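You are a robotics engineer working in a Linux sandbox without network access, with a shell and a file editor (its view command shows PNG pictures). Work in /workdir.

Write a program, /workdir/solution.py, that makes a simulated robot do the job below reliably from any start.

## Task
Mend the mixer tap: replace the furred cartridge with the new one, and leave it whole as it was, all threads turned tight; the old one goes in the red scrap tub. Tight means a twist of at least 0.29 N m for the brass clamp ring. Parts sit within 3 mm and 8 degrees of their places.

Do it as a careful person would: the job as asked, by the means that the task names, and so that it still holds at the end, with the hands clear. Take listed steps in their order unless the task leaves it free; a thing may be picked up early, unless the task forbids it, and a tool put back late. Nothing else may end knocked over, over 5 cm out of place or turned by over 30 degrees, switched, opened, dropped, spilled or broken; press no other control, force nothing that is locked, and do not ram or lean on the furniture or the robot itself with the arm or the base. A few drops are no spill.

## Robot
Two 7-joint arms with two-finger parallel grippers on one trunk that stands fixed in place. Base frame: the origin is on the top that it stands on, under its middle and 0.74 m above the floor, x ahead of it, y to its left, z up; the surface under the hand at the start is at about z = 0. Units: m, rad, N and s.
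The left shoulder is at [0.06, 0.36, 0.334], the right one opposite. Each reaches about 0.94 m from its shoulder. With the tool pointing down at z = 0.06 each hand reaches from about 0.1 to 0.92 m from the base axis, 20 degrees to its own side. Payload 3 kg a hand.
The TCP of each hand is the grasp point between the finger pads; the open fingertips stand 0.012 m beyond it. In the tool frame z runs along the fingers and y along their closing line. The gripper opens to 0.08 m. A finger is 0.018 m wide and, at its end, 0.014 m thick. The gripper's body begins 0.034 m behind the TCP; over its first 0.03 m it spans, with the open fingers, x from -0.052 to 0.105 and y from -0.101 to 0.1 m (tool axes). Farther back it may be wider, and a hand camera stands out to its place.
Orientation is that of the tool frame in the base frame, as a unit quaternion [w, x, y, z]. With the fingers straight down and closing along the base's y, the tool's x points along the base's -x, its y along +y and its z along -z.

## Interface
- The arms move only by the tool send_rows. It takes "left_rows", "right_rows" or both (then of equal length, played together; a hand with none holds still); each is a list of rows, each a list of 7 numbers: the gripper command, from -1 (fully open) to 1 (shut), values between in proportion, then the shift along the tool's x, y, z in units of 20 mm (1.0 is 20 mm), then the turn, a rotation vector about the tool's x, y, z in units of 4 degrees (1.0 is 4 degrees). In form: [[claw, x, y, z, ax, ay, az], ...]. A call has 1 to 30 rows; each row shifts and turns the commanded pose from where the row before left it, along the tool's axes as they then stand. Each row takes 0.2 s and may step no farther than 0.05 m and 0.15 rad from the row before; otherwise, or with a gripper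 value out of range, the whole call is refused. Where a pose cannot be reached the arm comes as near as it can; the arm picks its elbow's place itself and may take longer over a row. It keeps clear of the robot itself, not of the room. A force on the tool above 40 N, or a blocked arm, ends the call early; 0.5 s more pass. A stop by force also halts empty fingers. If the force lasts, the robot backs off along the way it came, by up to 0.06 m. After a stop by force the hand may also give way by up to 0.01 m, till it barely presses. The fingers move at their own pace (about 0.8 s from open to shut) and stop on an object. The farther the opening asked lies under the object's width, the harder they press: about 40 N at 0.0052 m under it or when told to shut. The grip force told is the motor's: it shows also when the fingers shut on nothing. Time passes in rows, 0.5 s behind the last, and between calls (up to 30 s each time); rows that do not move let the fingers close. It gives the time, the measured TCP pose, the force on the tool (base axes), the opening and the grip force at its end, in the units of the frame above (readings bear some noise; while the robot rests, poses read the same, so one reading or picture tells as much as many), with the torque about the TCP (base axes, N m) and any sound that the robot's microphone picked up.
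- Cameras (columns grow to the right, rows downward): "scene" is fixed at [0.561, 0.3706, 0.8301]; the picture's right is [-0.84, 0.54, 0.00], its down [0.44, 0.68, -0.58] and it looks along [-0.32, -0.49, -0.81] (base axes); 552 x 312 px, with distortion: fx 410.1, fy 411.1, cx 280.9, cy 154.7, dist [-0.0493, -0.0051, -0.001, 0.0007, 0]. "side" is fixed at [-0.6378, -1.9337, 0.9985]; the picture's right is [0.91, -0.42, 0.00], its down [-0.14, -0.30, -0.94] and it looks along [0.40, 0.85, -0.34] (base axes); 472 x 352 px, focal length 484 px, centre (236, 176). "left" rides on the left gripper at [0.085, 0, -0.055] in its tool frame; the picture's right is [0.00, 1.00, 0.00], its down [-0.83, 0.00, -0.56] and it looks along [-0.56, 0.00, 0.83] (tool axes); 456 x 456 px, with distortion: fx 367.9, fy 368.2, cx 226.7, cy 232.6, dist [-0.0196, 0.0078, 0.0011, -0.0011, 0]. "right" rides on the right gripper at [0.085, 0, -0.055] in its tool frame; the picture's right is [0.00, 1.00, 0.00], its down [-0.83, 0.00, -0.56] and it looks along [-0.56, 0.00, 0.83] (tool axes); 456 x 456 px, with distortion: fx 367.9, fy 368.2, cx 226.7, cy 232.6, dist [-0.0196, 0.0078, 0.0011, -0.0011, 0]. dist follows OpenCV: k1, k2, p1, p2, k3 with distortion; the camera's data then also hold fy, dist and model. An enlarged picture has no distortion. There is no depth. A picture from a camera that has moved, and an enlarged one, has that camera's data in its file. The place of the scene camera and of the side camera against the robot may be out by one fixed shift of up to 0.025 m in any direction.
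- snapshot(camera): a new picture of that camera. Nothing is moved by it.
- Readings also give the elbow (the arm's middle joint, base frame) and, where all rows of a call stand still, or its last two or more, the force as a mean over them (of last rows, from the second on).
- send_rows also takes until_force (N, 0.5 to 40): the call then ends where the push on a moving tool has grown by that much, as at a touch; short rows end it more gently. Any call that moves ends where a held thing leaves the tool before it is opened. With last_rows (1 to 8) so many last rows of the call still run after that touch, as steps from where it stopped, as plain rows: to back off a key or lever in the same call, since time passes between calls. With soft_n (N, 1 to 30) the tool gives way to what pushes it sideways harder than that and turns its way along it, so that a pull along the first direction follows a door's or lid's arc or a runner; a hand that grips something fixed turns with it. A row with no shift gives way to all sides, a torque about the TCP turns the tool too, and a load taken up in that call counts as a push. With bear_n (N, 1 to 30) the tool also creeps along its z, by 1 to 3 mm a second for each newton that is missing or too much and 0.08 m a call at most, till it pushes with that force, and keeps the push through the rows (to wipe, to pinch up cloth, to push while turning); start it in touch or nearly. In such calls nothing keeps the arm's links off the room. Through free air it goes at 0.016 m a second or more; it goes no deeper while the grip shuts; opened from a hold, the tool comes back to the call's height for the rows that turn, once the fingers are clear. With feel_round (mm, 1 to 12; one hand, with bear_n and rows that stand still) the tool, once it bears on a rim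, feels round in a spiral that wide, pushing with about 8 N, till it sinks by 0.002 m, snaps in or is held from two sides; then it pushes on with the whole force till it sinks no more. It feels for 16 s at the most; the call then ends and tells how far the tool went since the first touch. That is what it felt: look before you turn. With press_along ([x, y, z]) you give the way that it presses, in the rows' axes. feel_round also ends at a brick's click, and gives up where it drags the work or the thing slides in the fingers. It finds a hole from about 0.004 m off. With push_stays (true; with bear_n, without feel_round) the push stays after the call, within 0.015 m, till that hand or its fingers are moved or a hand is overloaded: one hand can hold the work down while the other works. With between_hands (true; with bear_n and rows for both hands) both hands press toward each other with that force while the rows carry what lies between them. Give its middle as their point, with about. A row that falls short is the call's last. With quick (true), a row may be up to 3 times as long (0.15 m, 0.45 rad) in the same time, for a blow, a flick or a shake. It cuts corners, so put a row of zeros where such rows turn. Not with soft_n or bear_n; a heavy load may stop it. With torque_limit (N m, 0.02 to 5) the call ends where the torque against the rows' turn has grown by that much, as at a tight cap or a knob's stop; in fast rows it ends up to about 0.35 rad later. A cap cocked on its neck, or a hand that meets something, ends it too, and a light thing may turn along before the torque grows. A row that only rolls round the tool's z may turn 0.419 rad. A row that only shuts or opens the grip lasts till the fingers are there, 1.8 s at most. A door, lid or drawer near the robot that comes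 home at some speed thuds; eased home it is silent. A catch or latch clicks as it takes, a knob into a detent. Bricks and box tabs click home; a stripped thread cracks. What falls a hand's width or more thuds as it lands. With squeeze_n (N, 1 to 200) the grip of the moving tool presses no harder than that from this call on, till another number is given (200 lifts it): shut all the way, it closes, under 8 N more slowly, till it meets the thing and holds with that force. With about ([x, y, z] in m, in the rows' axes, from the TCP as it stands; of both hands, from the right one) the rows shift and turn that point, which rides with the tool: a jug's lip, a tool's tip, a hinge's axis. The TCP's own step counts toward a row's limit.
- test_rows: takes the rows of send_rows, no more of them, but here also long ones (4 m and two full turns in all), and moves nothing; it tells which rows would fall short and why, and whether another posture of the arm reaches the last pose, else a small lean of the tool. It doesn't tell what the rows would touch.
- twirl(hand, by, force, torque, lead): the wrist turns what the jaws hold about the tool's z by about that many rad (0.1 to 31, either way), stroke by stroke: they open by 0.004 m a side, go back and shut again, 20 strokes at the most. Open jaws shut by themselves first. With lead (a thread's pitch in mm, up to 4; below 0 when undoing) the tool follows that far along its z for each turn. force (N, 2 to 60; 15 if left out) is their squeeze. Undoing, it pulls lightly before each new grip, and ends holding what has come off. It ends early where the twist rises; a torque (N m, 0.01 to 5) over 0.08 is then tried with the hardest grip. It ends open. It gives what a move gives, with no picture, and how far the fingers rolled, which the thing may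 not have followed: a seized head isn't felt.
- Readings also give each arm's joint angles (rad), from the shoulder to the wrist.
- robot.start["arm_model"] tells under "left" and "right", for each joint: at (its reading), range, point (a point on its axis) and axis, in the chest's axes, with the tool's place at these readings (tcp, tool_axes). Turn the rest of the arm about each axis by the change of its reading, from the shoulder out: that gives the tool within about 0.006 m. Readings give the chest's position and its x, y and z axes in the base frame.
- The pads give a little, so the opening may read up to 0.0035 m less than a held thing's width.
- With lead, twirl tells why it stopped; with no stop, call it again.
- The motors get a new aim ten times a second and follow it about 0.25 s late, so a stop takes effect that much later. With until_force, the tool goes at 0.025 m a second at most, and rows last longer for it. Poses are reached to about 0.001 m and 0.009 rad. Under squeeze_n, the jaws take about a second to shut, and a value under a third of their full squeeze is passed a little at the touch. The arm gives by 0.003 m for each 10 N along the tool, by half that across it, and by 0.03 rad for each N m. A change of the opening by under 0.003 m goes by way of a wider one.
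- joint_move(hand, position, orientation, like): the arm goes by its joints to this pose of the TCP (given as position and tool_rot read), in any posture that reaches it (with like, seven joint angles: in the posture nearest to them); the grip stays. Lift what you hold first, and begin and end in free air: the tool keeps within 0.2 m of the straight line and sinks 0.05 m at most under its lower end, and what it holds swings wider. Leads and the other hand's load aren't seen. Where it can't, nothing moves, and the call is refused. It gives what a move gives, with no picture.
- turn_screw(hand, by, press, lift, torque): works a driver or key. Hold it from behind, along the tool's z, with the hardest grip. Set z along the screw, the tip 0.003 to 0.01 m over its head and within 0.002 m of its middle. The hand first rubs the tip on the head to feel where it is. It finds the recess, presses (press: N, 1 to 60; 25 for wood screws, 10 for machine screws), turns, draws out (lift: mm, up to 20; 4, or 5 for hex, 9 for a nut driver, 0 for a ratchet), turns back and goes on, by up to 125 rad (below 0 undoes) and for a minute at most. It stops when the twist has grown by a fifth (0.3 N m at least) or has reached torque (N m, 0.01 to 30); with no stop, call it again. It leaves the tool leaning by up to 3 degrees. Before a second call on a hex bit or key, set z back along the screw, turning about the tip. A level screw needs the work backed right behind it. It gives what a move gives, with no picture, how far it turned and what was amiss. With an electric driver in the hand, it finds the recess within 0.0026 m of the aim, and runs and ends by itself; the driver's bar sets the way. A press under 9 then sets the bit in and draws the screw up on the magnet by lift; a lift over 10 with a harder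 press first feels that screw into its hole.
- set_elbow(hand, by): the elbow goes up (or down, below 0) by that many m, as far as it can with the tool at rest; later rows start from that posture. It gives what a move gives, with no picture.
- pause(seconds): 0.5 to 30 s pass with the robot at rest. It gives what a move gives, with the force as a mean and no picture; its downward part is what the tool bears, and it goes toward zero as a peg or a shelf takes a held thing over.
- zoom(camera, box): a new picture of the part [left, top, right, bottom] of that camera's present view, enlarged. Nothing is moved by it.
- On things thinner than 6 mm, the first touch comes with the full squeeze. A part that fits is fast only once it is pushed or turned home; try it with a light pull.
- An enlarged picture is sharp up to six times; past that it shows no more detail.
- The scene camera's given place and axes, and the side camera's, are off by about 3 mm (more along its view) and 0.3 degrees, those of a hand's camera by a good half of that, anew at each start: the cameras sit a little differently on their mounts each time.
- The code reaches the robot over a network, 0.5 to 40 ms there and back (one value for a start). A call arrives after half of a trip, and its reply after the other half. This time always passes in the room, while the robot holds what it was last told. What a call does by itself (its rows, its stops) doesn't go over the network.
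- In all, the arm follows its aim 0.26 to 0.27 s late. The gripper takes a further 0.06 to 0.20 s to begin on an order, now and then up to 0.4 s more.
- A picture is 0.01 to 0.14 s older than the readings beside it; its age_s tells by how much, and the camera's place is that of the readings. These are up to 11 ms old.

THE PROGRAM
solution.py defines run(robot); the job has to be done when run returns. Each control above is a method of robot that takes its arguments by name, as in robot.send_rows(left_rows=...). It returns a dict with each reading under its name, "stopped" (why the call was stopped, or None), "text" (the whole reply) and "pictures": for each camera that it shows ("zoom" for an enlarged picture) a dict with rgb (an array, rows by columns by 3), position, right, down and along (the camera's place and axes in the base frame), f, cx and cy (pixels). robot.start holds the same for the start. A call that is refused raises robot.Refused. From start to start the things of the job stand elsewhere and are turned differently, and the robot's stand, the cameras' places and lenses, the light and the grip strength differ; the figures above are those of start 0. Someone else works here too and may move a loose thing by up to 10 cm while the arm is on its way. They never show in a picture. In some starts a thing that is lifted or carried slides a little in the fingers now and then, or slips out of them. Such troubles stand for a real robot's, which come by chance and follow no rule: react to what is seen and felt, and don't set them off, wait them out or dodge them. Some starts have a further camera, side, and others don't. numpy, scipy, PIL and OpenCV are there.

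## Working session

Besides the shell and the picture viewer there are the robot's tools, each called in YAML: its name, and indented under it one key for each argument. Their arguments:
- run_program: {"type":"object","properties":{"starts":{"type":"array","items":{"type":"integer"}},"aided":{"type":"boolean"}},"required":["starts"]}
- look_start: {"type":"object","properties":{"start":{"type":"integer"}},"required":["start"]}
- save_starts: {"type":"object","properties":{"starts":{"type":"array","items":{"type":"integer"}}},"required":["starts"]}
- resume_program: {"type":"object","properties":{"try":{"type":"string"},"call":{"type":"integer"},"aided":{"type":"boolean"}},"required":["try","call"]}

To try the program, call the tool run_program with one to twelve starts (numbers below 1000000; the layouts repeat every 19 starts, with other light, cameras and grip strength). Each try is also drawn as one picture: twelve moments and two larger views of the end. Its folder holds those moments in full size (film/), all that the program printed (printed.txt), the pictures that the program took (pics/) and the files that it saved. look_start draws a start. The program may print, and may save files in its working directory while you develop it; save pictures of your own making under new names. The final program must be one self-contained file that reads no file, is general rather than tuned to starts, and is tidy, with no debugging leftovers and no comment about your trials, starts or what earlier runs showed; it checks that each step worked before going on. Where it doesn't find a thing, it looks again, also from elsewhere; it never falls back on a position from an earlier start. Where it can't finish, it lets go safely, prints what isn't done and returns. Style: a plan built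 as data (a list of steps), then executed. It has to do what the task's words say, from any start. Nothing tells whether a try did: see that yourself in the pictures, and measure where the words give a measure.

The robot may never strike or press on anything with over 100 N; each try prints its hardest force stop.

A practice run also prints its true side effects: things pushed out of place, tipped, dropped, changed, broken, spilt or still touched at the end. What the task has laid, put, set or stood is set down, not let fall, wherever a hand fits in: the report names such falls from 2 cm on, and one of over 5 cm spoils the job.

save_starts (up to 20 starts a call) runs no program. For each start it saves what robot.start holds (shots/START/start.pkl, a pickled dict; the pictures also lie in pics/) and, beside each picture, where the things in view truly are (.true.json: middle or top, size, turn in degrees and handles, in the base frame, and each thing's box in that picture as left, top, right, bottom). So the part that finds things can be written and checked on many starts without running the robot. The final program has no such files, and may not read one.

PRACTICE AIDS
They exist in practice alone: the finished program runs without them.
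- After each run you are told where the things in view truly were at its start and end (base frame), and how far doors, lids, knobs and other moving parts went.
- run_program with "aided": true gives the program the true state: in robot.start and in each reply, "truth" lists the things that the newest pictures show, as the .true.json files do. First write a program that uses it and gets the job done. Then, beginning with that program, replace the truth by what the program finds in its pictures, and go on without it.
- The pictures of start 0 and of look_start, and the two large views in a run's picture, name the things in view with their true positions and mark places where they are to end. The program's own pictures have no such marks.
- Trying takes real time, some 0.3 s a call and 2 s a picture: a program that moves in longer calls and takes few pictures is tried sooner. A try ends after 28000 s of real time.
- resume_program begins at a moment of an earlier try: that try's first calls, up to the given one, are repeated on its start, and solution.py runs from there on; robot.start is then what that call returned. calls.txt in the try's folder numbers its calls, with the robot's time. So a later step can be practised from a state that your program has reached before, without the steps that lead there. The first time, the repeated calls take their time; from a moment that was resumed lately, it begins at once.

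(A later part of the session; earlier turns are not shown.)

```bash
cd /workdir && cat src/70_job.py src/90_plan.py
```

```text
# ---------------------------------------------------------------- the job

PITCH = 0.0015
THREAD_RISE = 0.005
TIGHT = (0.38, 0.36, 0.34, 0.32, 0.3)
SEARCH = [((0, 0), 0), ((0, 0), 4), ((0, 0), -4)] + [(0.0016 * heading(a), 0) for a in (0, 180, 60, 240, 120, 300)]


class Job:
    """The steps of the repair. Each goes by what is known of its part, so that it can be begun again."""

    def __init__(self, robot):
        self.parts = make_parts()
        self.arm, self.other = Arm(robot, "left"), Arm(robot, "right")
        self.room = Room(list(self.parts.values()), [self.arm.shoulder, self.other.shoulder])
        self.hand = Hand(robot, self.arm, self.room)
        self.least_views = 2
        self.window = None
        self.lever_yaw = None

    # ------------------------------------------------------------ looking

    def make_room(self):
        if not self.other.park():
            raise Trouble("the other arm did not get out of the way")

    def survey(self):
        """Finds the tap, the tub and the new cartridge, from as many viewpoints as it takes."""
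        room, cartridge, views, best = self.room, self.parts["new cartridge"], [], 0.0
        for view in self.hand.views():
            views.append(view)
            room.learn_table(views)
            for score, plate in find_plates(view):
                if score > best and (tap := self.read_direction(view, plate)) is not None:
                    best, room.tap = score, tap
            if (tub := find_tub(view)) is not None:
                room.tub = tub
            if places := likely_places(view, cartridge, room.table_tint):
                cartridge.spot = np.r_[places[0], 0.0]
            missing = any(found is None for found in (room.tap, room.tub, cartridge.spot))
            if len(views) >= self.least_views and not missing:
                break
        self.least_views += 1
        if not views or missing:
            raise Trouble("the tap, the tub or the new cartridge is nowhere to be seen")
        self.note_tap(room.tap)
        room.chart(views)
        self.measure_tap()

    def read_direction(self, view, plate):
        """The tap's spot from its plate and the dots on its lever; None if there are no dots over that plate."""
        hub = np.r_[plate[:2], DOTS[0, 2]]
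        dots = find_dots(self.hand.zoom(view, hub, 0.06), hub, 0.018) if view.shows(hub, 12) else None
        return None if dots is None else np.r_[plate[:2], 0.0, wrap(plate[3], bearing(dots[1] - dots[0]) - 90, 180)]

    def note_tap(self, tap):
        self.room.tap = tap
        for part in self.parts.values():
            if part.place == "tap":
                part.spot = self.seat_of(part)

    def seat_of(self, part):
        return self.room.tap + (0, 0, part.seat, 0)

    def measure_tap(self):
        """Looks at the tap from several sides, which also tells how the camera sits on the hand."""
        tap, views = self.room.tap, []
        for turn in (50, 0, -50, -100):
            yaw = self.arm.natural_yaw(tap) + turn * self.arm.outward
            way = self.hand.find_way([pose_at(tap[:2] - back * heading(yaw + play), z, yaw + play, pitch)]
                                     for play in (0, -0.3 * turn)
                                     for back, z, pitch in ((0.0, 0.27, 10), (0.06, 0.3, 8)))
            if way and self.hand.follow(way[1]):
                views.append(self.hand.zoom(self.hand.snapshot(), tap[:3] + 0.03 * UP, 0.1))
        tap, self.hand.mount = adjust_tap(views, tap)
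        self.note_tap(tap)

    def sees(self, view, part):
        """Whether a view shows a part standing on the table. If so, its spot is noted."""
        places = [place for place in likely_places(view, part, self.room.table_tint)
                  if self.room.clearance(place[None], [part])[0] > 0]
        for place in sorted(places[:4], key=lambda place: norm(place[:2] - part.spot[:2])):
            close = self.hand.zoom(view, place + part.height / 2 * UP, 0.045 + part.handle / 5)
            spot, seen = measure(close, part, place)
            if seen > 0.8:
                part.place, part.spot = "table", spot
                return True
        return False

    def sees_on_tap(self, part):
        """Whether a part is seen on the tap, from right above it. If so, its height is noted."""
        seat = self.seat_of(part)
        close = self.hand.zoom(self.hand.snapshot(), seat[:3] + (part.height / 2 + 0.01) * UP, 0.05)
        rise, seen = measure_on_tap(close, part, seat)
        if seen > 0.55:
            part.place, part.spot = "tap", seat + (0, 0, max(rise, 0.0), 0)
        return seen > 0.55

    def find(self, part):
        if part.place == "lost" and norm(part.spot[:2] - self.room.tap[:2]) < 0.03:
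            self.hand.go(([pose_at(self.room.tap, OVER_TAP + 0.01, yaw)] for yaw in self.tap_yaws(part)), ["tap"], "to the tap")
            if self.sees_on_tap(part):
                return
        if not any(self.sees(view, part) for view in self.hand.views(part.spot)):
            raise Trouble(f"the {part.name} is nowhere to be seen")

    def find_tub(self):
        for view in self.hand.views(self.room.tub):
            if (tub := find_tub(view)) is not None:
                self.room.tub = tub
                return
        raise Trouble("the tub is nowhere to be seen")

    # ------------------------------------------------------------ taking hold

    def grip_yaws(self, part, spot):
        """The yaws at which the fingers can take a part on a spot."""
        yaws = self.hand.yaws(spot)
        if part.handle:
            yaws = [yaw for yaw in yaws if abs(wrap(yaw - spot[3], 0, 180)) <= 35]
            yaws.sort(key=lambda yaw: abs(yaw - self.arm.natural_yaw(spot)) + 2 * abs(wrap(yaw - spot[3], 0, 180)))
        return yaws

    def tap_yaws(self, part):
        """The yaws at which the hand can work on a part at the tap, the surest first."""
        yaws = self.grip_yaws(part, self.room.tap)
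        if part.handle:
            return yaws if self.lever_yaw is None else [self.lever_yaw]
        if self.window is None:
            return yaws
        return sorted((yaw for yaw in yaws if self.window[0] <= yaw <= self.window[1]),
                      key=lambda yaw: abs(yaw - np.mean(self.stroke_ends())))

    def close_on(self, part, grip, width):
        """Brings the open fingers down round a part, from right above it, and shuts them."""
        goal = pose_at(part.spot, part.spot[2] + grip, self.arm.aim[3])
        self.arm.settle(changed(goal, z=part.spot[2] + part.height + 0.018), within=0.0012)
        if self.hand.feel_down(goal[2], force=4, step=0.005):
            raise Trouble(f"the fingers met something on their way round the {part.name}")
        self.arm.settle(goal)
        if not self.hand.shut_on(width):
            raise Trouble(f"the fingers did not find the {part.name}")

    def grip_on_tap(self, part):
        self.hand.open(part.width + 0.02)
        self.hand.go(([pose_at(part.spot, z, yaw) for z in (OVER_TAP, part.spot[2] + part.grip)]
                      for yaw in self.tap_yaws(part)), ["tap"], "to the tap")
        self.close_on(part, part.grip, part.width)
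        if part.handle:
            self.lever_yaw = self.arm.aim[3]

    def lift_off(self, part):
        self.hand.take_hold(part, part.width)
        if not self.arm.move(changed(self.arm.aim, z=self.arm.aim[2] + 0.02), step=0.002, until_force=25):
            self.hand.check_hold()
            self.hand.feel_down(part.spot[2] + part.grip)
            part.place, self.hand.held = "tap", None
            raise Trouble(f"the {part.name} does not come off")
        self.hand.rise(OVER_TAP)

    def ways_to_grip(self, part, twists):
        """Poses over and round a part on the table: those that give a wanted twist first, those at its stem last."""
        spot = part.spot
        grips = [(part.grip, self.arm.yaw_near(spot[3] - twist, spot)) for twist in twists]
        grips += [(part.grip, yaw) for yaw in self.grip_yaws(part, spot)]
        grips += [(part.height, yaw) for yaw in self.hand.yaws(spot) if part.stem and abs(wrap(yaw - spot[3], 0, 90)) < 21]
        return [[pose_at(spot, spot[2] + z, yaw) for z in (part.height + 0.07, grip)] for grip, yaw in grips]

    def pick_up(self, part, twists=()):
        self.hand.open(part.width + 0.024)
        for _ in range(5):
            before = part.spot
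            grip = self.hand.go(self.ways_to_grip(part, twists), [part], f"to the {part.name}")[-1][2] - before[2]
            if not self.sees(self.hand.snapshot(), part):
                self.find(part)
            elif norm(part.spot[:2] - before[:2]) < 0.008 and (not part.keyed or abs(wrap(part.spot[3] - before[3])) < 5):
                width = part.width if np.isclose(grip, part.grip) else part.stem
                self.close_on(part, grip, width)
                self.hand.take_hold(part, width)
                self.hand.rise(grip + 0.05)
                return
        raise Trouble(f"the {part.name} does not stay in one place")

    def fetch(self, part, twists=()):
        """Gets a part into the hand from wherever it is."""
        if part.place == "lost":
            self.find(part)
        if part.place == "tap":
            self.grip_on_tap(part)
            self.lift_off(part)
        if part.place == "table":
            self.pick_up(part, twists)

    # ------------------------------------------------------------ setting down

    def lower_onto(self, z):
        """Lowers the held part till it stands. Tells whether that is at the given height."""
        self.hand.look_at_load()
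        goal = z + self.hand.foot[2]
        if not (self.hand.feel_down(goal + 0.006, step=0.005) or self.hand.feel_down(goal - 0.008)):
            raise Trouble(f"nothing bears the {self.hand.held.name}")
        return self.arm.pose[2] < goal + 0.007

    def let_go(self, place, z):
        part = self.hand.held
        part.place, part.spot = place, self.hand.held_spot(self.arm.pose)
        part.spot[2] = z
        self.hand.open(self.hand.opening + 0.018)
        self.hand.rise(OVER_TAP if place == "tap" else z + part.height + 0.05)

    def free_spots(self, part, turn):
        """Poses over and on free places of the table for the held part, the handiest first."""
        places = patch((0.3, 0.0, 0.0), 0.36, 0.02).reshape(-1, 3)
        places = places[self.room.bare[self.room.index(places)]]
        reach, other_reach = (np.linalg.norm(places[:, :2] - arm.shoulder[:2], axis=1) for arm in (self.arm, self.other))
        awkward = sum(np.maximum(excess, 0) for excess in (0.4 - reach, reach - 0.62, 0.2 - places[:, 0], 0.3 - other_reach))
        crowded = sum(np.maximum(0.15 - other.block().distance(places), 0) for other in self.room.parts
                      if other.place == "table" and other.height > 0.05)
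        cost = np.linalg.norm(places[:, :2] - self.room.tap[:2], axis=1) + 3 * awkward + 3 * crowded
        for place in places[np.argsort(cost)]:
            for yaw in self.arm.natural_yaw(place) + turn + np.array([-10, -30, 10, -50, 30]) * self.arm.outward:
                pose = self.hand.pose_for(place, yaw)
                if self.room.is_free(part, self.hand.held_spot(pose)) and self.room.clearance(self.hand.points([pose]))[0] > 0.012:
                    yield [changed(pose, z=pose[2] + 0.06), pose]
                    break

    def set_down(self, part, turn=0.0):
        place = self.hand.go(islice(self.free_spots(part, turn), 60), purpose="to a free place")[-1]
        if not self.lower_onto(0.0):
            self.room.avoid(place)
            raise Trouble(f"something lies where the {part.name} was to go")
        self.let_go("table", 0.0)

    # ------------------------------------------------------------ taking apart

    def take_off(self, part):
        if part.place == "lost":
            self.find(part)
        if part.place != "table":
            self.fetch(part)
            self.set_down(part)

    def find_window(self):
        """Finds the yaws between which the hand can turn at the tap, both where it is and above."""
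        here = self.arm.aim
        ends = [[self.arm.rehearse([changed(here, z=z), changed(here, z=z, yaw=here[3] + turn)])[0][3]
                 for z in (here[2], OVER_TAP)] for turn in (-140, 140)]
        self.window = (min(max(ends[0]) + 6, here[3]), max(min(ends[1]) - 6, here[3]))

    def stroke_ends(self):
        middle = np.clip(self.arm.natural_yaw(self.room.tap), self.window[0] + 75, self.window[1] - 75)
        return max(self.window[0], middle - 75), min(self.window[1], middle + 75)

    def regrip(self, part, yaw):
        """Lets go of the ring on the tap and takes it again at another yaw."""
        self.hand.open(part.width + 0.012)
        self.hand.move(changed(self.arm.aim, yaw=yaw), turn=20)
        self.arm.settle(pose_at(part.spot, part.spot[2] + part.grip, yaw))
        if not self.hand.shut_on(part.width):
            raise Trouble(f"the fingers did not find the {part.name}")

    def stroke(self, part, start, end, **options):
        """Turns the ring from one yaw toward another. Tells whether it got there."""
        self.regrip(part, start)
        arrived = self.arm.move(changed(self.arm.aim, yaw=end), turn=11, **options)
        part.spot[2] = np.clip(part.spot[2] + PITCH * (self.arm.aim[3] - start) / 360, part.seat, part.seat + THREAD_RISE)
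        return arrived

    def comes_free(self):
        """Whether the gripped part follows a light pull."""
        start = self.arm.pose[2]
        self.arm.move(changed(self.arm.aim, z=self.arm.aim[2] + 0.005), step=0.001, until_force=8)
        return self.arm.pose[2] > start + 0.003

    def unscrew(self, part):
        if part.place == "lost":
            self.find(part)
        if part.place == "tap":
            self.grip_on_tap(part)
            self.find_window()
            low, high = self.stroke_ends()
            for _ in range(int(2200 / max(high - low, 30))):
                self.stroke(part, low, high)
                if part.spot[2] > part.seat + THREAD_RISE / 2 and self.comes_free():
                    part.spot[2] = self.arm.pose[2] - part.grip
                    self.lift_off(part)
                    break
            else:
                raise Trouble(f"the {part.name} does not come off its thread")
        self.take_off(part)

    def over_tub(self):
        """Whether the tub's floor is seen under the held part."""
        spot = np.r_[self.arm.pose[:2], TUB_FLOOR, self.arm.aim[3]]
        points = placed([(-0.03, 0, 0), (-0.015, 0.026, 0), (-0.015, -0.026, 0)], spot)
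        return bool(np.all(redness(self.hand.snapshot().colours(points)) > 0.25))

    def scrap(self, part):
        self.fetch(part)
        if part.place == "hand":
            self.find_tub()
            floor = np.r_[self.room.tub[:2], TUB_FLOOR]
            self.hand.go(([changed(pose, z=pose[2] + 0.06), pose]
                          for pose in (self.hand.pose_for(floor, yaw) for yaw in self.hand.yaws(floor))), ["tub"], "to the tub")
            if not (self.over_tub() and self.lower_onto(TUB_FLOOR) and self.over_tub()):
                raise Trouble("the tub is no longer in its place")
            self.let_go("tub", TUB_FLOOR)

    # ------------------------------------------------------------ putting together

    def fit(self, part):
        seat = self.seat_of(part) + (0, 0, THREAD_RISE * (part is self.parts["clamp ring"]), 0)
        twists = [seat[3] - yaw for yaw in self.tap_yaws(part)] if part.keyed else []
        self.fetch(part, twists)
        if not (self.bring_over_tap(part, seat) and self.hand.look_at_load() and self.push_home(part, seat)):
            self.hand.rise(OVER_TAP)
            self.set_down(part, min((wrap(twist - self.hand.twist) / 2 for twist in twists[:5]), key=abs, default=0.0))
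            raise Trouble(f"the {part.name} has to be taken anew")
        self.let_go("tap", seat[2])
        self.check_seat(part, seat)

    def bring_over_tap(self, part, seat):
        """Tells whether the part could be brought over its seat in the way that it is held."""
        if self.hand.opening == part.stem:
            return False
        yaws = [self.arm.yaw_near(seat[3] - self.hand.twist, seat)] if part.keyed else self.tap_yaws(part)
        try:
            self.hand.go(([changed(pose, z=OVER_TAP), pose] for pose in (self.hand.pose_for(seat, yaw) for yaw in yaws)),
                         ["tap"], "to the tap")
        except NoWay:
            return False
        return True

    def push_home(self, part, seat):
        """Lowers the held part onto its seat. Where it catches, it is lifted and tried a little to the side."""
        z = OVER_TAP - 0.012
        for shift, turn in SEARCH:
            yaw = wrap(seat[3] - self.hand.twist + turn, self.arm.aim[3]) if part.keyed else self.arm.aim[3]
            goal = self.hand.pose_for(seat + (*shift, 0, 0), yaw)
            self.arm.settle(changed(goal, z=z), within=0.0006)
            while True:
                self.hand.feel_down(goal[2] - 0.004, step=0.0015)
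                caught = self.arm.pose[2]
                self.hand.bear(14.0 if part.snaps and caught < goal[2] + 0.012 else 5.0)
                if self.arm.pose[2] < goal[2] + 0.0025:
                    return True
                if self.arm.pose[2] > caught - 0.001:
                    break
            z = self.arm.pose[2] + 0.003
            self.hand.move(changed(self.arm.aim, z=z))
            self.hand.look_at_load()
        return False

    def check_seat(self, part, seat):
        if not self.sees_on_tap(part):
            part.place = "lost"
            raise Lost(f"the {part.name} is not seen on the tap")
        if part.spot[2] > seat[2] + 0.003:
            raise Trouble(f"the {part.name} sits too high")
        part.spot = seat

    def tighten(self, part):
        self.grip_on_tap(part)
        low, high = self.stroke_ends()
        goals = list(TIGHT)
        for _ in range(int(2600 / max(high - low, 30))):
            if self.stroke(part, high, low, torque_limit=0.2):
                continue
            twist = self.twist_on(part, goals[0])
            if twist >= goals[0]:
                print(f"  tightened to {twist:.2f} N m")
                self.hand.open(part.width + 0.014)
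                self.hand.rise(OVER_TAP)
                self.check_seat(part, self.seat_of(part))
                return
            goals = goals[twist > 0.2:] or goals
        raise Trouble(f"the {part.name} does not get tight")

    def twist_on(self, part, goal):
        """Turns the ring on in small steps till it bears a twist. Gives the highest steady twist that was felt."""
        low, high = self.stroke_ends()
        self.regrip(part, high)
        felt, best = [], 0.0
        for yaw in np.arange(high, max(low, high - 66), -1.5)[1:]:
            self.hand.move(changed(self.arm.aim, yaw=yaw))
            felt.append(self.arm.read("wrist_torque")[2])
            if np.mean(felt[-2:]) > goal:
                best = max(best, self.steady_twist())
            if best >= goal or (len(felt) > 20 and np.mean(felt) < 0.05):
                break
        return max(best, min(goal - 0.01, np.percentile(felt, 75)))

    def steady_twist(self):
        readings = []
        while len(readings) < 4 or (len(readings) < 10 and np.mean(readings) > 0.25):
            self.arm.hold_still(1)
            readings.append(self.arm.read("wrist_torque")[2])
        return np.mean(readings)

    # ------------------------------------------------------------ getting clear

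    def back_off(self):
        """Gets the hand up into free air after trouble, with what it holds."""
        if not self.hand.held:
            self.hand.open(max(self.hand.opening, self.arm.gap + 0.012))
        self.arm.move(changed(self.arm.aim, z=max(self.arm.aim[2], OVER_TAP)), step=0.005, until_force=20)

    def clear_hands(self):
        if self.hand.held:
            self.set_down(self.hand.held)
        self.back_off()
        self.hand.open(0.08)
        self.arm.move(changed(self.arm.aim, z=max(self.arm.aim[2], 0.28)))


# ---------------------------------------------------------------- the plan

PLAN = [
    ("move the other arm out of the way", Job.make_room, None),
    ("find the tap, the tub and the new cartridge", Job.survey, None),
    ("take off the lever", Job.take_off, "lever"),
    ("take off the chrome dome", Job.take_off, "dome"),
    ("take off the red stop ring", Job.take_off, "stop ring"),
    ("unscrew the brass clamp ring", Job.unscrew, "clamp ring"),
    ("put the furred cartridge in the scrap tub", Job.scrap, "old cartridge"),
    ("look at the new cartridge", Job.find, "new cartridge"),
    ("fit the new cartridge", Job.fit, "new cartridge"),
    ("set the brass clamp ring on its thread", Job.fit, "clamp ring"),
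    ("tighten the brass clamp ring", Job.tighten, "clamp ring"),
    ("fit the red stop ring", Job.fit, "stop ring"),
    ("fit the chrome dome", Job.fit, "dome"),
    ("fit the lever", Job.fit, "lever"),
    ("take the hand away", Job.clear_hands, None),
]
ATTEMPTS = 6


def carry_out(job, action, part=None):
    """Does one step, trying again after trouble. Tells whether it worked."""
    for attempt in range(ATTEMPTS):
        try:
            if attempt:
                job.back_off()
            action(job, job.parts[part]) if part else action(job)
            return True
        except (Trouble, job.hand.robot.Refused) as trouble:
            print(f"  {trouble}")
    return False


def run(robot):
    job = Job(robot)
    for number, (name, action, part) in enumerate(PLAN):
        print(name)
        if not carry_out(job, action, part):
            carry_out(job, Job.clear_hands)
            print("Not done: " + "; ".join(step[0] for step in PLAN[number:]))
            return
    print("The tap is mended.")
```

```bash
cd /workdir && cat src/30_tap.py src/40_parts.py
```

```text
# ---------------------------------------------------------------- finding the tap and the tub

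SCREWS = np.array([[x, y, 0.017] for x in (-0.044, 0.044) for y in (-0.064, 0.064)])
DOTS = np.array([[-0.004, -0.005, 0.1653], [-0.004, 0.005, 0.1653]])
TUB = np.array([0.13, 0.1, 0.04])
TUB_FLOOR = 0.004


def placed(points, spot):
    """Points of a thing in the base frame, for the thing's spot [x, y, z, yaw]."""
    return np.asarray(points) @ turn_z(spot[3]).T + spot[:3]


def blob(image, radius):
    """How much each place stands out from its surroundings, for a blob of that radius (pixels)."""
    image = image.astype(np.float32)
    return cv2.GaussianBlur(image, (0, 0), 0.55 * radius) - cv2.GaussianBlur(image, (0, 0), 1.6 * radius)


def peaks(score, least, spacing, count):
    found = np.argwhere((score == ndimage.maximum_filter(score, spacing)) & (score > least))
    return found[np.argsort(-score[tuple(found.T)])[:count]]


def find_plates(view):
    """The likely spots of the tap's dark plate with its bright screws, up to a half turn, as (score, spot)."""
    step = 0.0015
    grid = patch(view.on_level(view.middle, SCREWS[0, 2])[0], 0.5, step)
    light = brightness(view.colours(grid)).astype(np.float32)
    usual = np.median(light[view.shows(grid)])
    darkness = usual - cv2.medianBlur(np.uint8(light * 40), 15) / 40
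    heads = grid[tuple(peaks(blob(light, 0.004 / step) * (darkness > 0.2) * view.shows(grid), 0.1, 7, 60).T)]
    plate = np.array([[x, y, 0.014] for x in np.linspace(-0.052, 0.052, 9) for y in np.linspace(-0.072, 0.072, 11)])
    rim = np.array([[x, y, 0.0] for x in (-0.04, 0, 0.04) for y in (-0.095, 0.095)])
    found = []
    for first, second in permutations(heads, 2):
        for a, b in ((0, 1), (0, 2), (1, 3), (0, 3), (1, 2)):
            if abs(norm(second - first) - norm(SCREWS[b] - SCREWS[a])) < 0.004:
                yaw = bearing(second - first) - bearing(SCREWS[b] - SCREWS[a])
                spot = np.r_[(first + second) / 2 - turn_z(yaw) @ (SCREWS[a] + SCREWS[b]) / 2, yaw]
                misses = np.linalg.norm(placed(SCREWS, spot)[:, None] - heads, axis=-1).min(axis=1)
                inside = view.colours(placed(plate, spot))
                shade = np.percentile(brightness(inside), 30)
                plain = (abs(brightness(inside) - shade) < 0.17) & (np.linalg.norm(tint(inside), axis=-1) < 0.22)
                edged = np.mean(brightness(view.colours(placed(rim, spot))) > shade + 0.25)
                score = np.sum(misses < 0.004) + 4 * plain.mean() * (shade < usual - 0.25) + 2 * edged
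                found.append((score, spot))
    distinct = []
    for score, spot in sorted(found, key=lambda entry: -entry[0]):
        if score > 5 and all(norm(spot[:2] - other[:2]) > 0.01 for _, other in distinct):
            distinct.append((score, spot))
    return distinct[:4]


def centroid(grid, weights):
    return np.tensordot(weights, grid, 2) / weights.sum()


def find_screw(view, near, reach):
    """The middle of the dark recess in a bright screw head, or None."""
    step = 0.0002
    grid = patch(near, reach + 0.005, step)
    light = brightness(view.colours(grid)).astype(np.float32)
    radius = np.linalg.norm(patch((0, 0, 0), 0.006, step), axis=-1)
    model = np.select([radius < 0.002, radius < 0.005], [0.0, 1.0], 0.3).astype(np.float32)
    match = cv2.matchTemplate(light, model, cv2.TM_CCOEFF_NORMED)
    middle = grid[tuple(np.array(np.unravel_index(match.argmax(), match.shape)) + len(model) // 2)]
    if match.max() < 0.55 or not view.shows(middle, 14):
        return None
    radius = np.linalg.norm(grid - middle, axis=-1)
    level = (light[radius < 0.001].mean() + np.percentile(light[(radius > 0.003) & (radius < 0.004)], 25)) / 2
    weights = np.clip((level - light) / 0.2 + 0.5, 0, 1) * (radius < 0.003)
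    return centroid(grid, weights) if weights.sum() > 20 else None


def find_dots(view, near, reach):
    """The red and the blue dot on a lever's hub, or None."""
    step = max(0.0002, reach / 200)
    grid = patch(near, reach + 0.008, step)
    rgb = view.colours(grid)
    marks = (redness(rgb), blueness(rgb))
    scores = [blob(mark, 0.0026 / step) * view.shows(grid, 6) for mark in marks]
    reds, blues = (map(tuple, peaks(score, 0.07, int(0.004 / step), 8)) for score in scores)
    pairs = [(scores[0][red] * scores[1][blue], red, blue) for red, blue in product(reds, blues)
             if abs(norm(grid[red] - grid[blue]) - norm(DOTS[1] - DOTS[0])) < 0.0016]
    if not pairs:
        return None
    dots = []
    for mark, index in zip(marks, max(pairs)[1:]):
        radius = np.linalg.norm(grid - grid[index], axis=-1)
        inner, outer = np.median(mark[radius < 0.0015]), np.median(mark[(radius > 0.0036) & (radius < 0.005)])
        if inner - outer < 0.12:
            return None
        dots.append(centroid(grid, np.clip((mark - outer) / (inner - outer) * 5 - 1.5, 0, 1) * (radius < 0.004)))
    return np.array(dots)


def tap_marks(view, tap):
    """The screws and dots that a view shows of a roughly known tap, as (point on the tap, pixel)."""
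    found = [(screw, find_screw(view, placed(screw, tap), 0.008)) for screw in SCREWS]
    dots = find_dots(view, placed(DOTS.mean(axis=0), tap), 0.016)
    found += [] if dots is None else list(zip(DOTS, dots))
    return [(point, view.project(seen)) for point, seen in found if seen is not None]


def adjust_tap(views, tap):
    """The tap's spot and the camera's mount that best explain the marks in views from several sides."""
    marks = [(view, point, pixel) for view in views for point, pixel in tap_marks(view, tap)]
    if len(marks) < 8:
        raise Trouble("too few of the tap's screws and dots are in sight")

    def misses(state):
        for view in views:
            view.remount(state[4:])
        seen = [(view.project(placed(point, state[:4])) - pixel) / (0.001 * view.focal) for view, point, pixel in marks]
        return np.r_[np.ravel(seen), 2 * state[2] / 0.001, 2 * state[4:] / (0.0015, 0.0015, 0.002, 0.003, 0.003, 0.003)]

    fit = least_squares(misses, np.r_[tap, np.zeros(6)], loss="soft_l1", f_scale=2.0, x_scale="jac")
    if np.median(abs(fit.fun)) > 1.5:
        raise Trouble("the views of the tap disagree")
    return fit.x[:4], fit.x[4:]


def find_tub(view):
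    """The spot of the red tub (its yaw is that of the long side), or None."""
    red = ndimage.binary_opening(redness(cv2.GaussianBlur(view.rgb, (0, 0), 1.0)) > 0.25, iterations=2)
    labels, count = ndimage.label(red)
    for label in range(1, count + 1):
        corners = view.on_level(np.argwhere(labels == label)[:, ::-1], 0.8 * TUB[2])
        middle, sides, angle = cv2.minAreaRect(np.float32(corners[:, :2] * 1000))
        if np.all(abs(np.sort(sides)[::-1] / 1000 - TUB[:2]) < 0.018):
            return np.array([middle[0] / 1000, middle[1] / 1000, 0.0, angle + 90 * (sides[1] > sides[0])])
    return None



# ---------------------------------------------------------------- the parts

class Shape:
    """A turned body and the edges that show on it. All is given in mm, with the middle of the foot as the origin.

    The section is a closed list of (radius, height), the circles are (radius, height, x, y), the lines pairs of points.
    """

    def __init__(self, section, circles=(), lines=()):
        self.section = np.zeros((400, 160), np.uint8)
        cv2.fillPoly(self.section, [np.int32(np.round(4 * np.array(section) + (0, 20)))], 1)
        points, tangents = [], []
        for radius, height, *middle in circles:
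            angles = np.radians(np.arange(0, 360, 15 if middle else 5))
            points.append(np.c_[radius * np.cos(angles), radius * np.sin(angles), 0 * angles] + [*(middle or (0, 0)), height])
            tangents.append(np.c_[-np.sin(angles), np.cos(angles), 0 * angles])
        for start, end in np.array(lines, float):
            points.append(np.linspace(start, end, int(np.clip(norm(end - start), 5, 24)) + 4)[2:-2])
            tangents.append(np.tile((end - start) / norm(end - start), (len(points[-1]), 1)))
        self.points, self.tangents = np.concatenate(points) / 1000, np.concatenate(tangents)

    def in_sight(self, points, eye):
        """Which points the body does not hide from an eye."""
        rays = (eye - points) / np.linalg.norm(eye - points, axis=1, keepdims=True)
        way = 4000 * (points[:, None] + rays[:, None] * np.arange(0.0025, 0.07, 0.001)[:, None])
        rows = np.clip(way[..., 2] + 20.5, 0, 399).astype(int)
        columns = np.clip(np.hypot(way[..., 0], way[..., 1]) + 0.5, 0, 159).astype(int)
        return ~self.section[rows, columns].any(axis=1)


CARTRIDGE = Shape([(0, 0), (17, 0), (17, 38), (11.5, 40), (11.5, 57), (4, 57), (4, 71), (0, 71)],
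                  [(17, 1.9), (17.8, 5.5), (17.2, 38), (12, 40.3), (11.6, 57.7)])
LUG = np.array([0.0195, 0.0, 0.036])
LEVER = Shape([(0, 0), (20.3, 0), (20.3, 22), (0, 25)], [(20.7, 1.7), (20.8, 23.2), (2.8, 26.3, -4, 5), (2.8, 26.3, -4, -5)],
              [((22, y, 25.5), (84, y, 32)) for y in (-9.3, 9.3)])
DOME = Shape([(25, 1), (27, 1), (27, 22), (23, 32), (14, 35), (14, 33), (22, 30), (25, 20)],
             [(27.6, 2.6), (27.8, 22.3), (23.6, 32.8), (13.4, 35.8)])
STOP_RING = Shape([(13, 2), (17.5, 2), (17.5, 9.5), (13, 9.5)], [(17.9, 2.1), (17.9, 10.4), (12.4, 10.1), (12.5, 2.8)])
CLAMP_RING = Shape([(21, 0.5), (23.5, 0.5), (23.5, 16.5), (13, 16.5), (13, 14), (21, 14)],
                   [(24, 0.5), (24.5, 17), (12.7, 17.4), (12.9, 13.9)])
CHROME, RED, BRASS, BLUE, FUR = (0.125, -0.13), (1.1, -0.19), (0.35, -0.88), (-0.21, 0.37), (0.27, -0.42)


@dataclass(eq=False)
class Part:
    """A part of the tap. Its spot is that of its foot; its yaw points along the handle or at the lug."""
    name: str
    shape: Shape
    colour: tuple       # its tint against the table's
    face: tuple         # the inner radius, outer radius and height of what is seen from above
    radius: float
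    height: float
    width: float        # between the fingers
    grip: float         # the TCP's height over its foot
    seat: float         # the height of its foot in the tap
    snaps: bool = False
    keyed: bool = False
    handle: float = 0.0
    stem: float = 0.0   # the width of the stem, by which it can be lifted out of a tight place
    place: str = "tap"
    spot: np.ndarray = None

    def outline(self):
        """Points that span the part's underside."""
        rim = [[*(self.radius * heading(angle)), 0.0] for angle in range(0, 360, 30)]
        handle = [[x, y, 0.01] for x in np.arange(0.03, self.handle + 0.005, 0.015) for y in (-0.01, 0.01)]
        return np.array([[0.0, 0.0, 0.0], *rim, *handle])

    def block(self):
        return Block(self.spot[:2], self.spot[:2] + max(self.handle - 0.015, 0) * heading(self.spot[3]),
                     self.radius, self.spot[2] + self.height)


def make_parts():
    cartridge = ((0.0, 0.016, 0.035), 0.02, 0.073, 0.024, 0.052, 0.081)
    return {
        "lever": Part("lever", LEVER, CHROME, (0.0, 0.018, 0.024), 0.021, 0.034, 0.042, 0.0145, 0.139,
                      snaps=True, keyed=True, handle=0.09),
        "dome": Part("chrome dome", DOME, CHROME, (0.0, 0.024, 0.03), 0.027, 0.034, 0.054, 0.019, 0.103, snaps=True),
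        "stop ring": Part("red stop ring", STOP_RING, RED, (0.013, 0.017, 0.009), 0.018, 0.009, 0.035, 0.0135, 0.121),
        "clamp ring": Part("brass clamp ring", CLAMP_RING, BRASS, (0.014, 0.023, 0.016), 0.024, 0.016, 0.047, 0.0165, 0.105),
        "old cartridge": Part("furred cartridge", CARTRIDGE, FUR, *cartridge, stem=0.009),
        "new cartridge": Part("new cartridge", CARTRIDGE, BLUE, *cartridge, keyed=True, stem=0.009, place="table"),
    }


def has_colour(rgb, colour, table_tint):
    """How well colours agree with a part's, from 0 to 1."""
    seen, colour = tint(rgb) - table_tint, np.array(colour) / norm(colour) ** 2
    along, across = seen @ colour, abs(seen @ (colour[1], -colour[0]))
    return (np.clip(2.5 * along - 0.75 - 2 * across, 0, 1) * (along < 3)).astype(np.float32)


def is_table(rgb, table_tint):
    return np.linalg.norm(tint(rgb) - table_tint, axis=-1) < 0.06


def likely_places(view, part, table_tint):
    """The places on the table where a view shows a ring or disc of the part's size and colour, the likeliest first."""
    step, (inner, outer, height) = 0.0015, part.face
    grid = patch(view.on_level(view.middle, height)[0], 1.1 * view.eye[2], step)
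    rgb = view.colours(grid, cv2.GaussianBlur(view.rgb, (0, 0), 0.7))
    own, table = has_colour(rgb, part.colour, table_tint), np.float32(is_table(rgb, table_tint))
    radius = np.linalg.norm(patch((0, 0, 0), part.radius + 0.018, step), axis=-1)
    face, hole, outside = (zone / max(zone.sum(), 1) for zone in (
        (radius >= inner) & (radius <= outer), radius < inner - 0.004, radius > part.radius + 0.008))
    score = cv2.filter2D(own, -1, face - 0.5 * hole - outside) * (0.6 + 0.4 * cv2.filter2D(table, -1, outside))
    return [grid[tuple(index)] * (1, 1, 0) for index in peaks(score * view.shows(grid, 8), 0.33, 21, 8)]


def fit_edges(view, shape, frame, spans):
    """Moves a shape within the given spans until its edges lie on those of the picture.

    frame(state) gives the shape's axes and origin. Gives the state and the share of the edges that are seen.
    """
    image = np.log(cv2.GaussianBlur(view.rgb, (0, 0), 0.8) + 20)
    spans, state = np.array(spans, float), np.zeros(len(spans))
    side = min(int(round(6000 ** (1 / len(spans)))) // 2, 10)
    grid = np.array(list(product(np.linspace(-1, 1, 2 * side + 1), repeat=len(spans))))
    offsets = np.arange(-160, 161) * 0.5

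    def pixels(at, points):
        turn, origin = frame(at)
        return view.project(points @ turn.T + origin)

    for share in (1.0, 0.4, 0.15, 0.06):
        turn, origin = frame(state)
        seen = shape.in_sight(shape.points, (view.eye - origin) @ turn) & view.shows(shape.points @ turn.T + origin, 4)
        if seen.sum() < 15:
            return state, 0.0
        points = shape.points[seen]
        here = pixels(state, points)
        normals = (pixels(state, points + 1e-4 * shape.tangents[seen]) - here)[:, ::-1] * (1, -1)
        normals /= np.linalg.norm(normals, axis=1, keepdims=True) + 1e-12
        slopes = np.array([np.sum((pixels(state + step, points) - here) * normals, axis=1) for step in np.diag(0.01 * spans)])
        across = sample(image, here[:, None] + offsets[:, None] * normals[:, None])
        strength = np.linalg.norm(ndimage.gaussian_filter1d(across, 1.5, axis=1, order=1), axis=-1)
        edges = strength / (strength + 0.03) * (strength / (ndimage.maximum_filter1d(strength, 9, axis=1) + 1e-9)) ** 2
        shifts = 200 * share * slopes
        blur = max(1.0, 0.4 * np.sqrt(np.mean(np.sum(shifts ** 2, axis=0))) / side)
        smooth = ndimage.gaussian_filter1d(edges, blur, axis=1)
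        index = np.clip(np.round(grid @ shifts).astype(int) + 160, 0, 320)
        trials = state + grid * share * spans
        scores = smooth[np.arange(len(points)), index].mean(axis=1) * (1 - 0.03 * np.mean((trials / spans) ** 2, axis=1))
        state = trials[scores.argmax()]
    found = ndimage.maximum_filter1d(edges, 7, axis=1)[np.arange(len(points)), index[scores.argmax()]]
    return state, float(np.mean(found > 0.2))


def fit_upright(view, shape, spot, shift, turn=0.0):
    """The spot near the given one where a shape fits a picture best, and how well."""
    def moved(state):
        return spot + (state[0], state[1], 0.0, state[2] if turn else 0.0)

    state, seen = fit_edges(view, shape, lambda s: (turn_z(moved(s)[3]), moved(s)[:3]), [shift, shift] + [turn] * bool(turn))
    return moved(state), seen


def lug_yaw(view, spot):
    """Where a standing cartridge's lug points: square to a side of the stem, where something pale stands out."""
    image = np.log(cv2.GaussianBlur(view.rgb, (0, 0), 0.7) + 20)
    strip = np.array([[[x, y, 0.0725] for y in np.linspace(-0.0032, 0.0032, 17)] for x in np.arange(0.0028, 0.0058, 0.0001)])

    def straightness(yaw):
        profile = view.colours(placed(strip, changed(spot, yaw=yaw)), image).mean(axis=1)
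        return np.linalg.norm(profile[2:] - profile[:-2], axis=-1).max()

    def standing_out(yaw):
        lug, left, right = (placed(patch(LUG, 0.0008, 0.0004), changed(spot, yaw=yaw + turn)) for turn in (0, 24, -24))
        if not CARTRIDGE.in_sight(turn_z(yaw)[None] @ LUG, view.eye - spot[:3])[0]:
            return 0.04
        return min(blueness(view.colours(side)).mean() - blueness(view.colours(lug)).mean() for side in (left, right))

    sides = np.array([straightness(yaw) for yaw in range(360)]).reshape(4, 90).sum(axis=0)
    return float(max(ndimage.gaussian_filter1d(sides, 2, mode="wrap").argmax() + np.arange(0, 360, 90), key=standing_out))


def measure(view, part, place):
    """The spot of a part that stands near a place in an enlarged view, and the share of its edges that are seen."""
    spot = np.r_[place, 0.0]
    if part.handle:
        dots = find_dots(view, place + 0.0263 * UP, 0.012)
        if dots is None:
            return spot, 0.0
        yaw = bearing(dots[1] - dots[0]) - 90
        return fit_upright(view, part.shape, np.r_[dots.mean(axis=0)[:2] - DOTS[0, 0] * heading(yaw), place[2], yaw], 0.002, 8)
    spot, seen = fit_upright(view, part.shape, spot, 0.007)
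    return changed(spot, yaw=lug_yaw(view, spot)) if part.keyed else spot, seen


def measure_in_hand(view, part, pose, foot, twist):
    """How far a held part has slid along the tool's x and z and turned about its z, and the share of its edges seen."""
    def frame(state):
        dx, dz, turn = np.r_[state, 0.0][:3]
        return axes(pose) @ DOWN @ turn_z(twist + turn), pose[:3] + axes(pose) @ (foot + (dx, 0.0, dz))

    state, seen = fit_edges(view, part.shape, frame, [0.006, 0.008] + [10] * bool(part.handle))
    return np.array([state[0], 0.0, state[1]]), np.r_[state, 0.0][2], seen


def measure_on_tap(view, part, seat):
    """How high over its seat a part is found on the tap's axis, and the share of its edges that are seen."""
    def frame(rise, state):
        return turn_z(seat[3]), seat[:3] + (state[0], state[1], rise + state[2])

    fits = [(rise, *fit_edges(view, part.shape, partial(frame, rise), (0.0006, 0.0006, 0.007))) for rise in (0, 0.01, 0.02, 0.03)]
    rise, state, seen = max(fits, key=lambda fit: fit[2] - 2 * fit[0])
    return rise + state[2], seen
```

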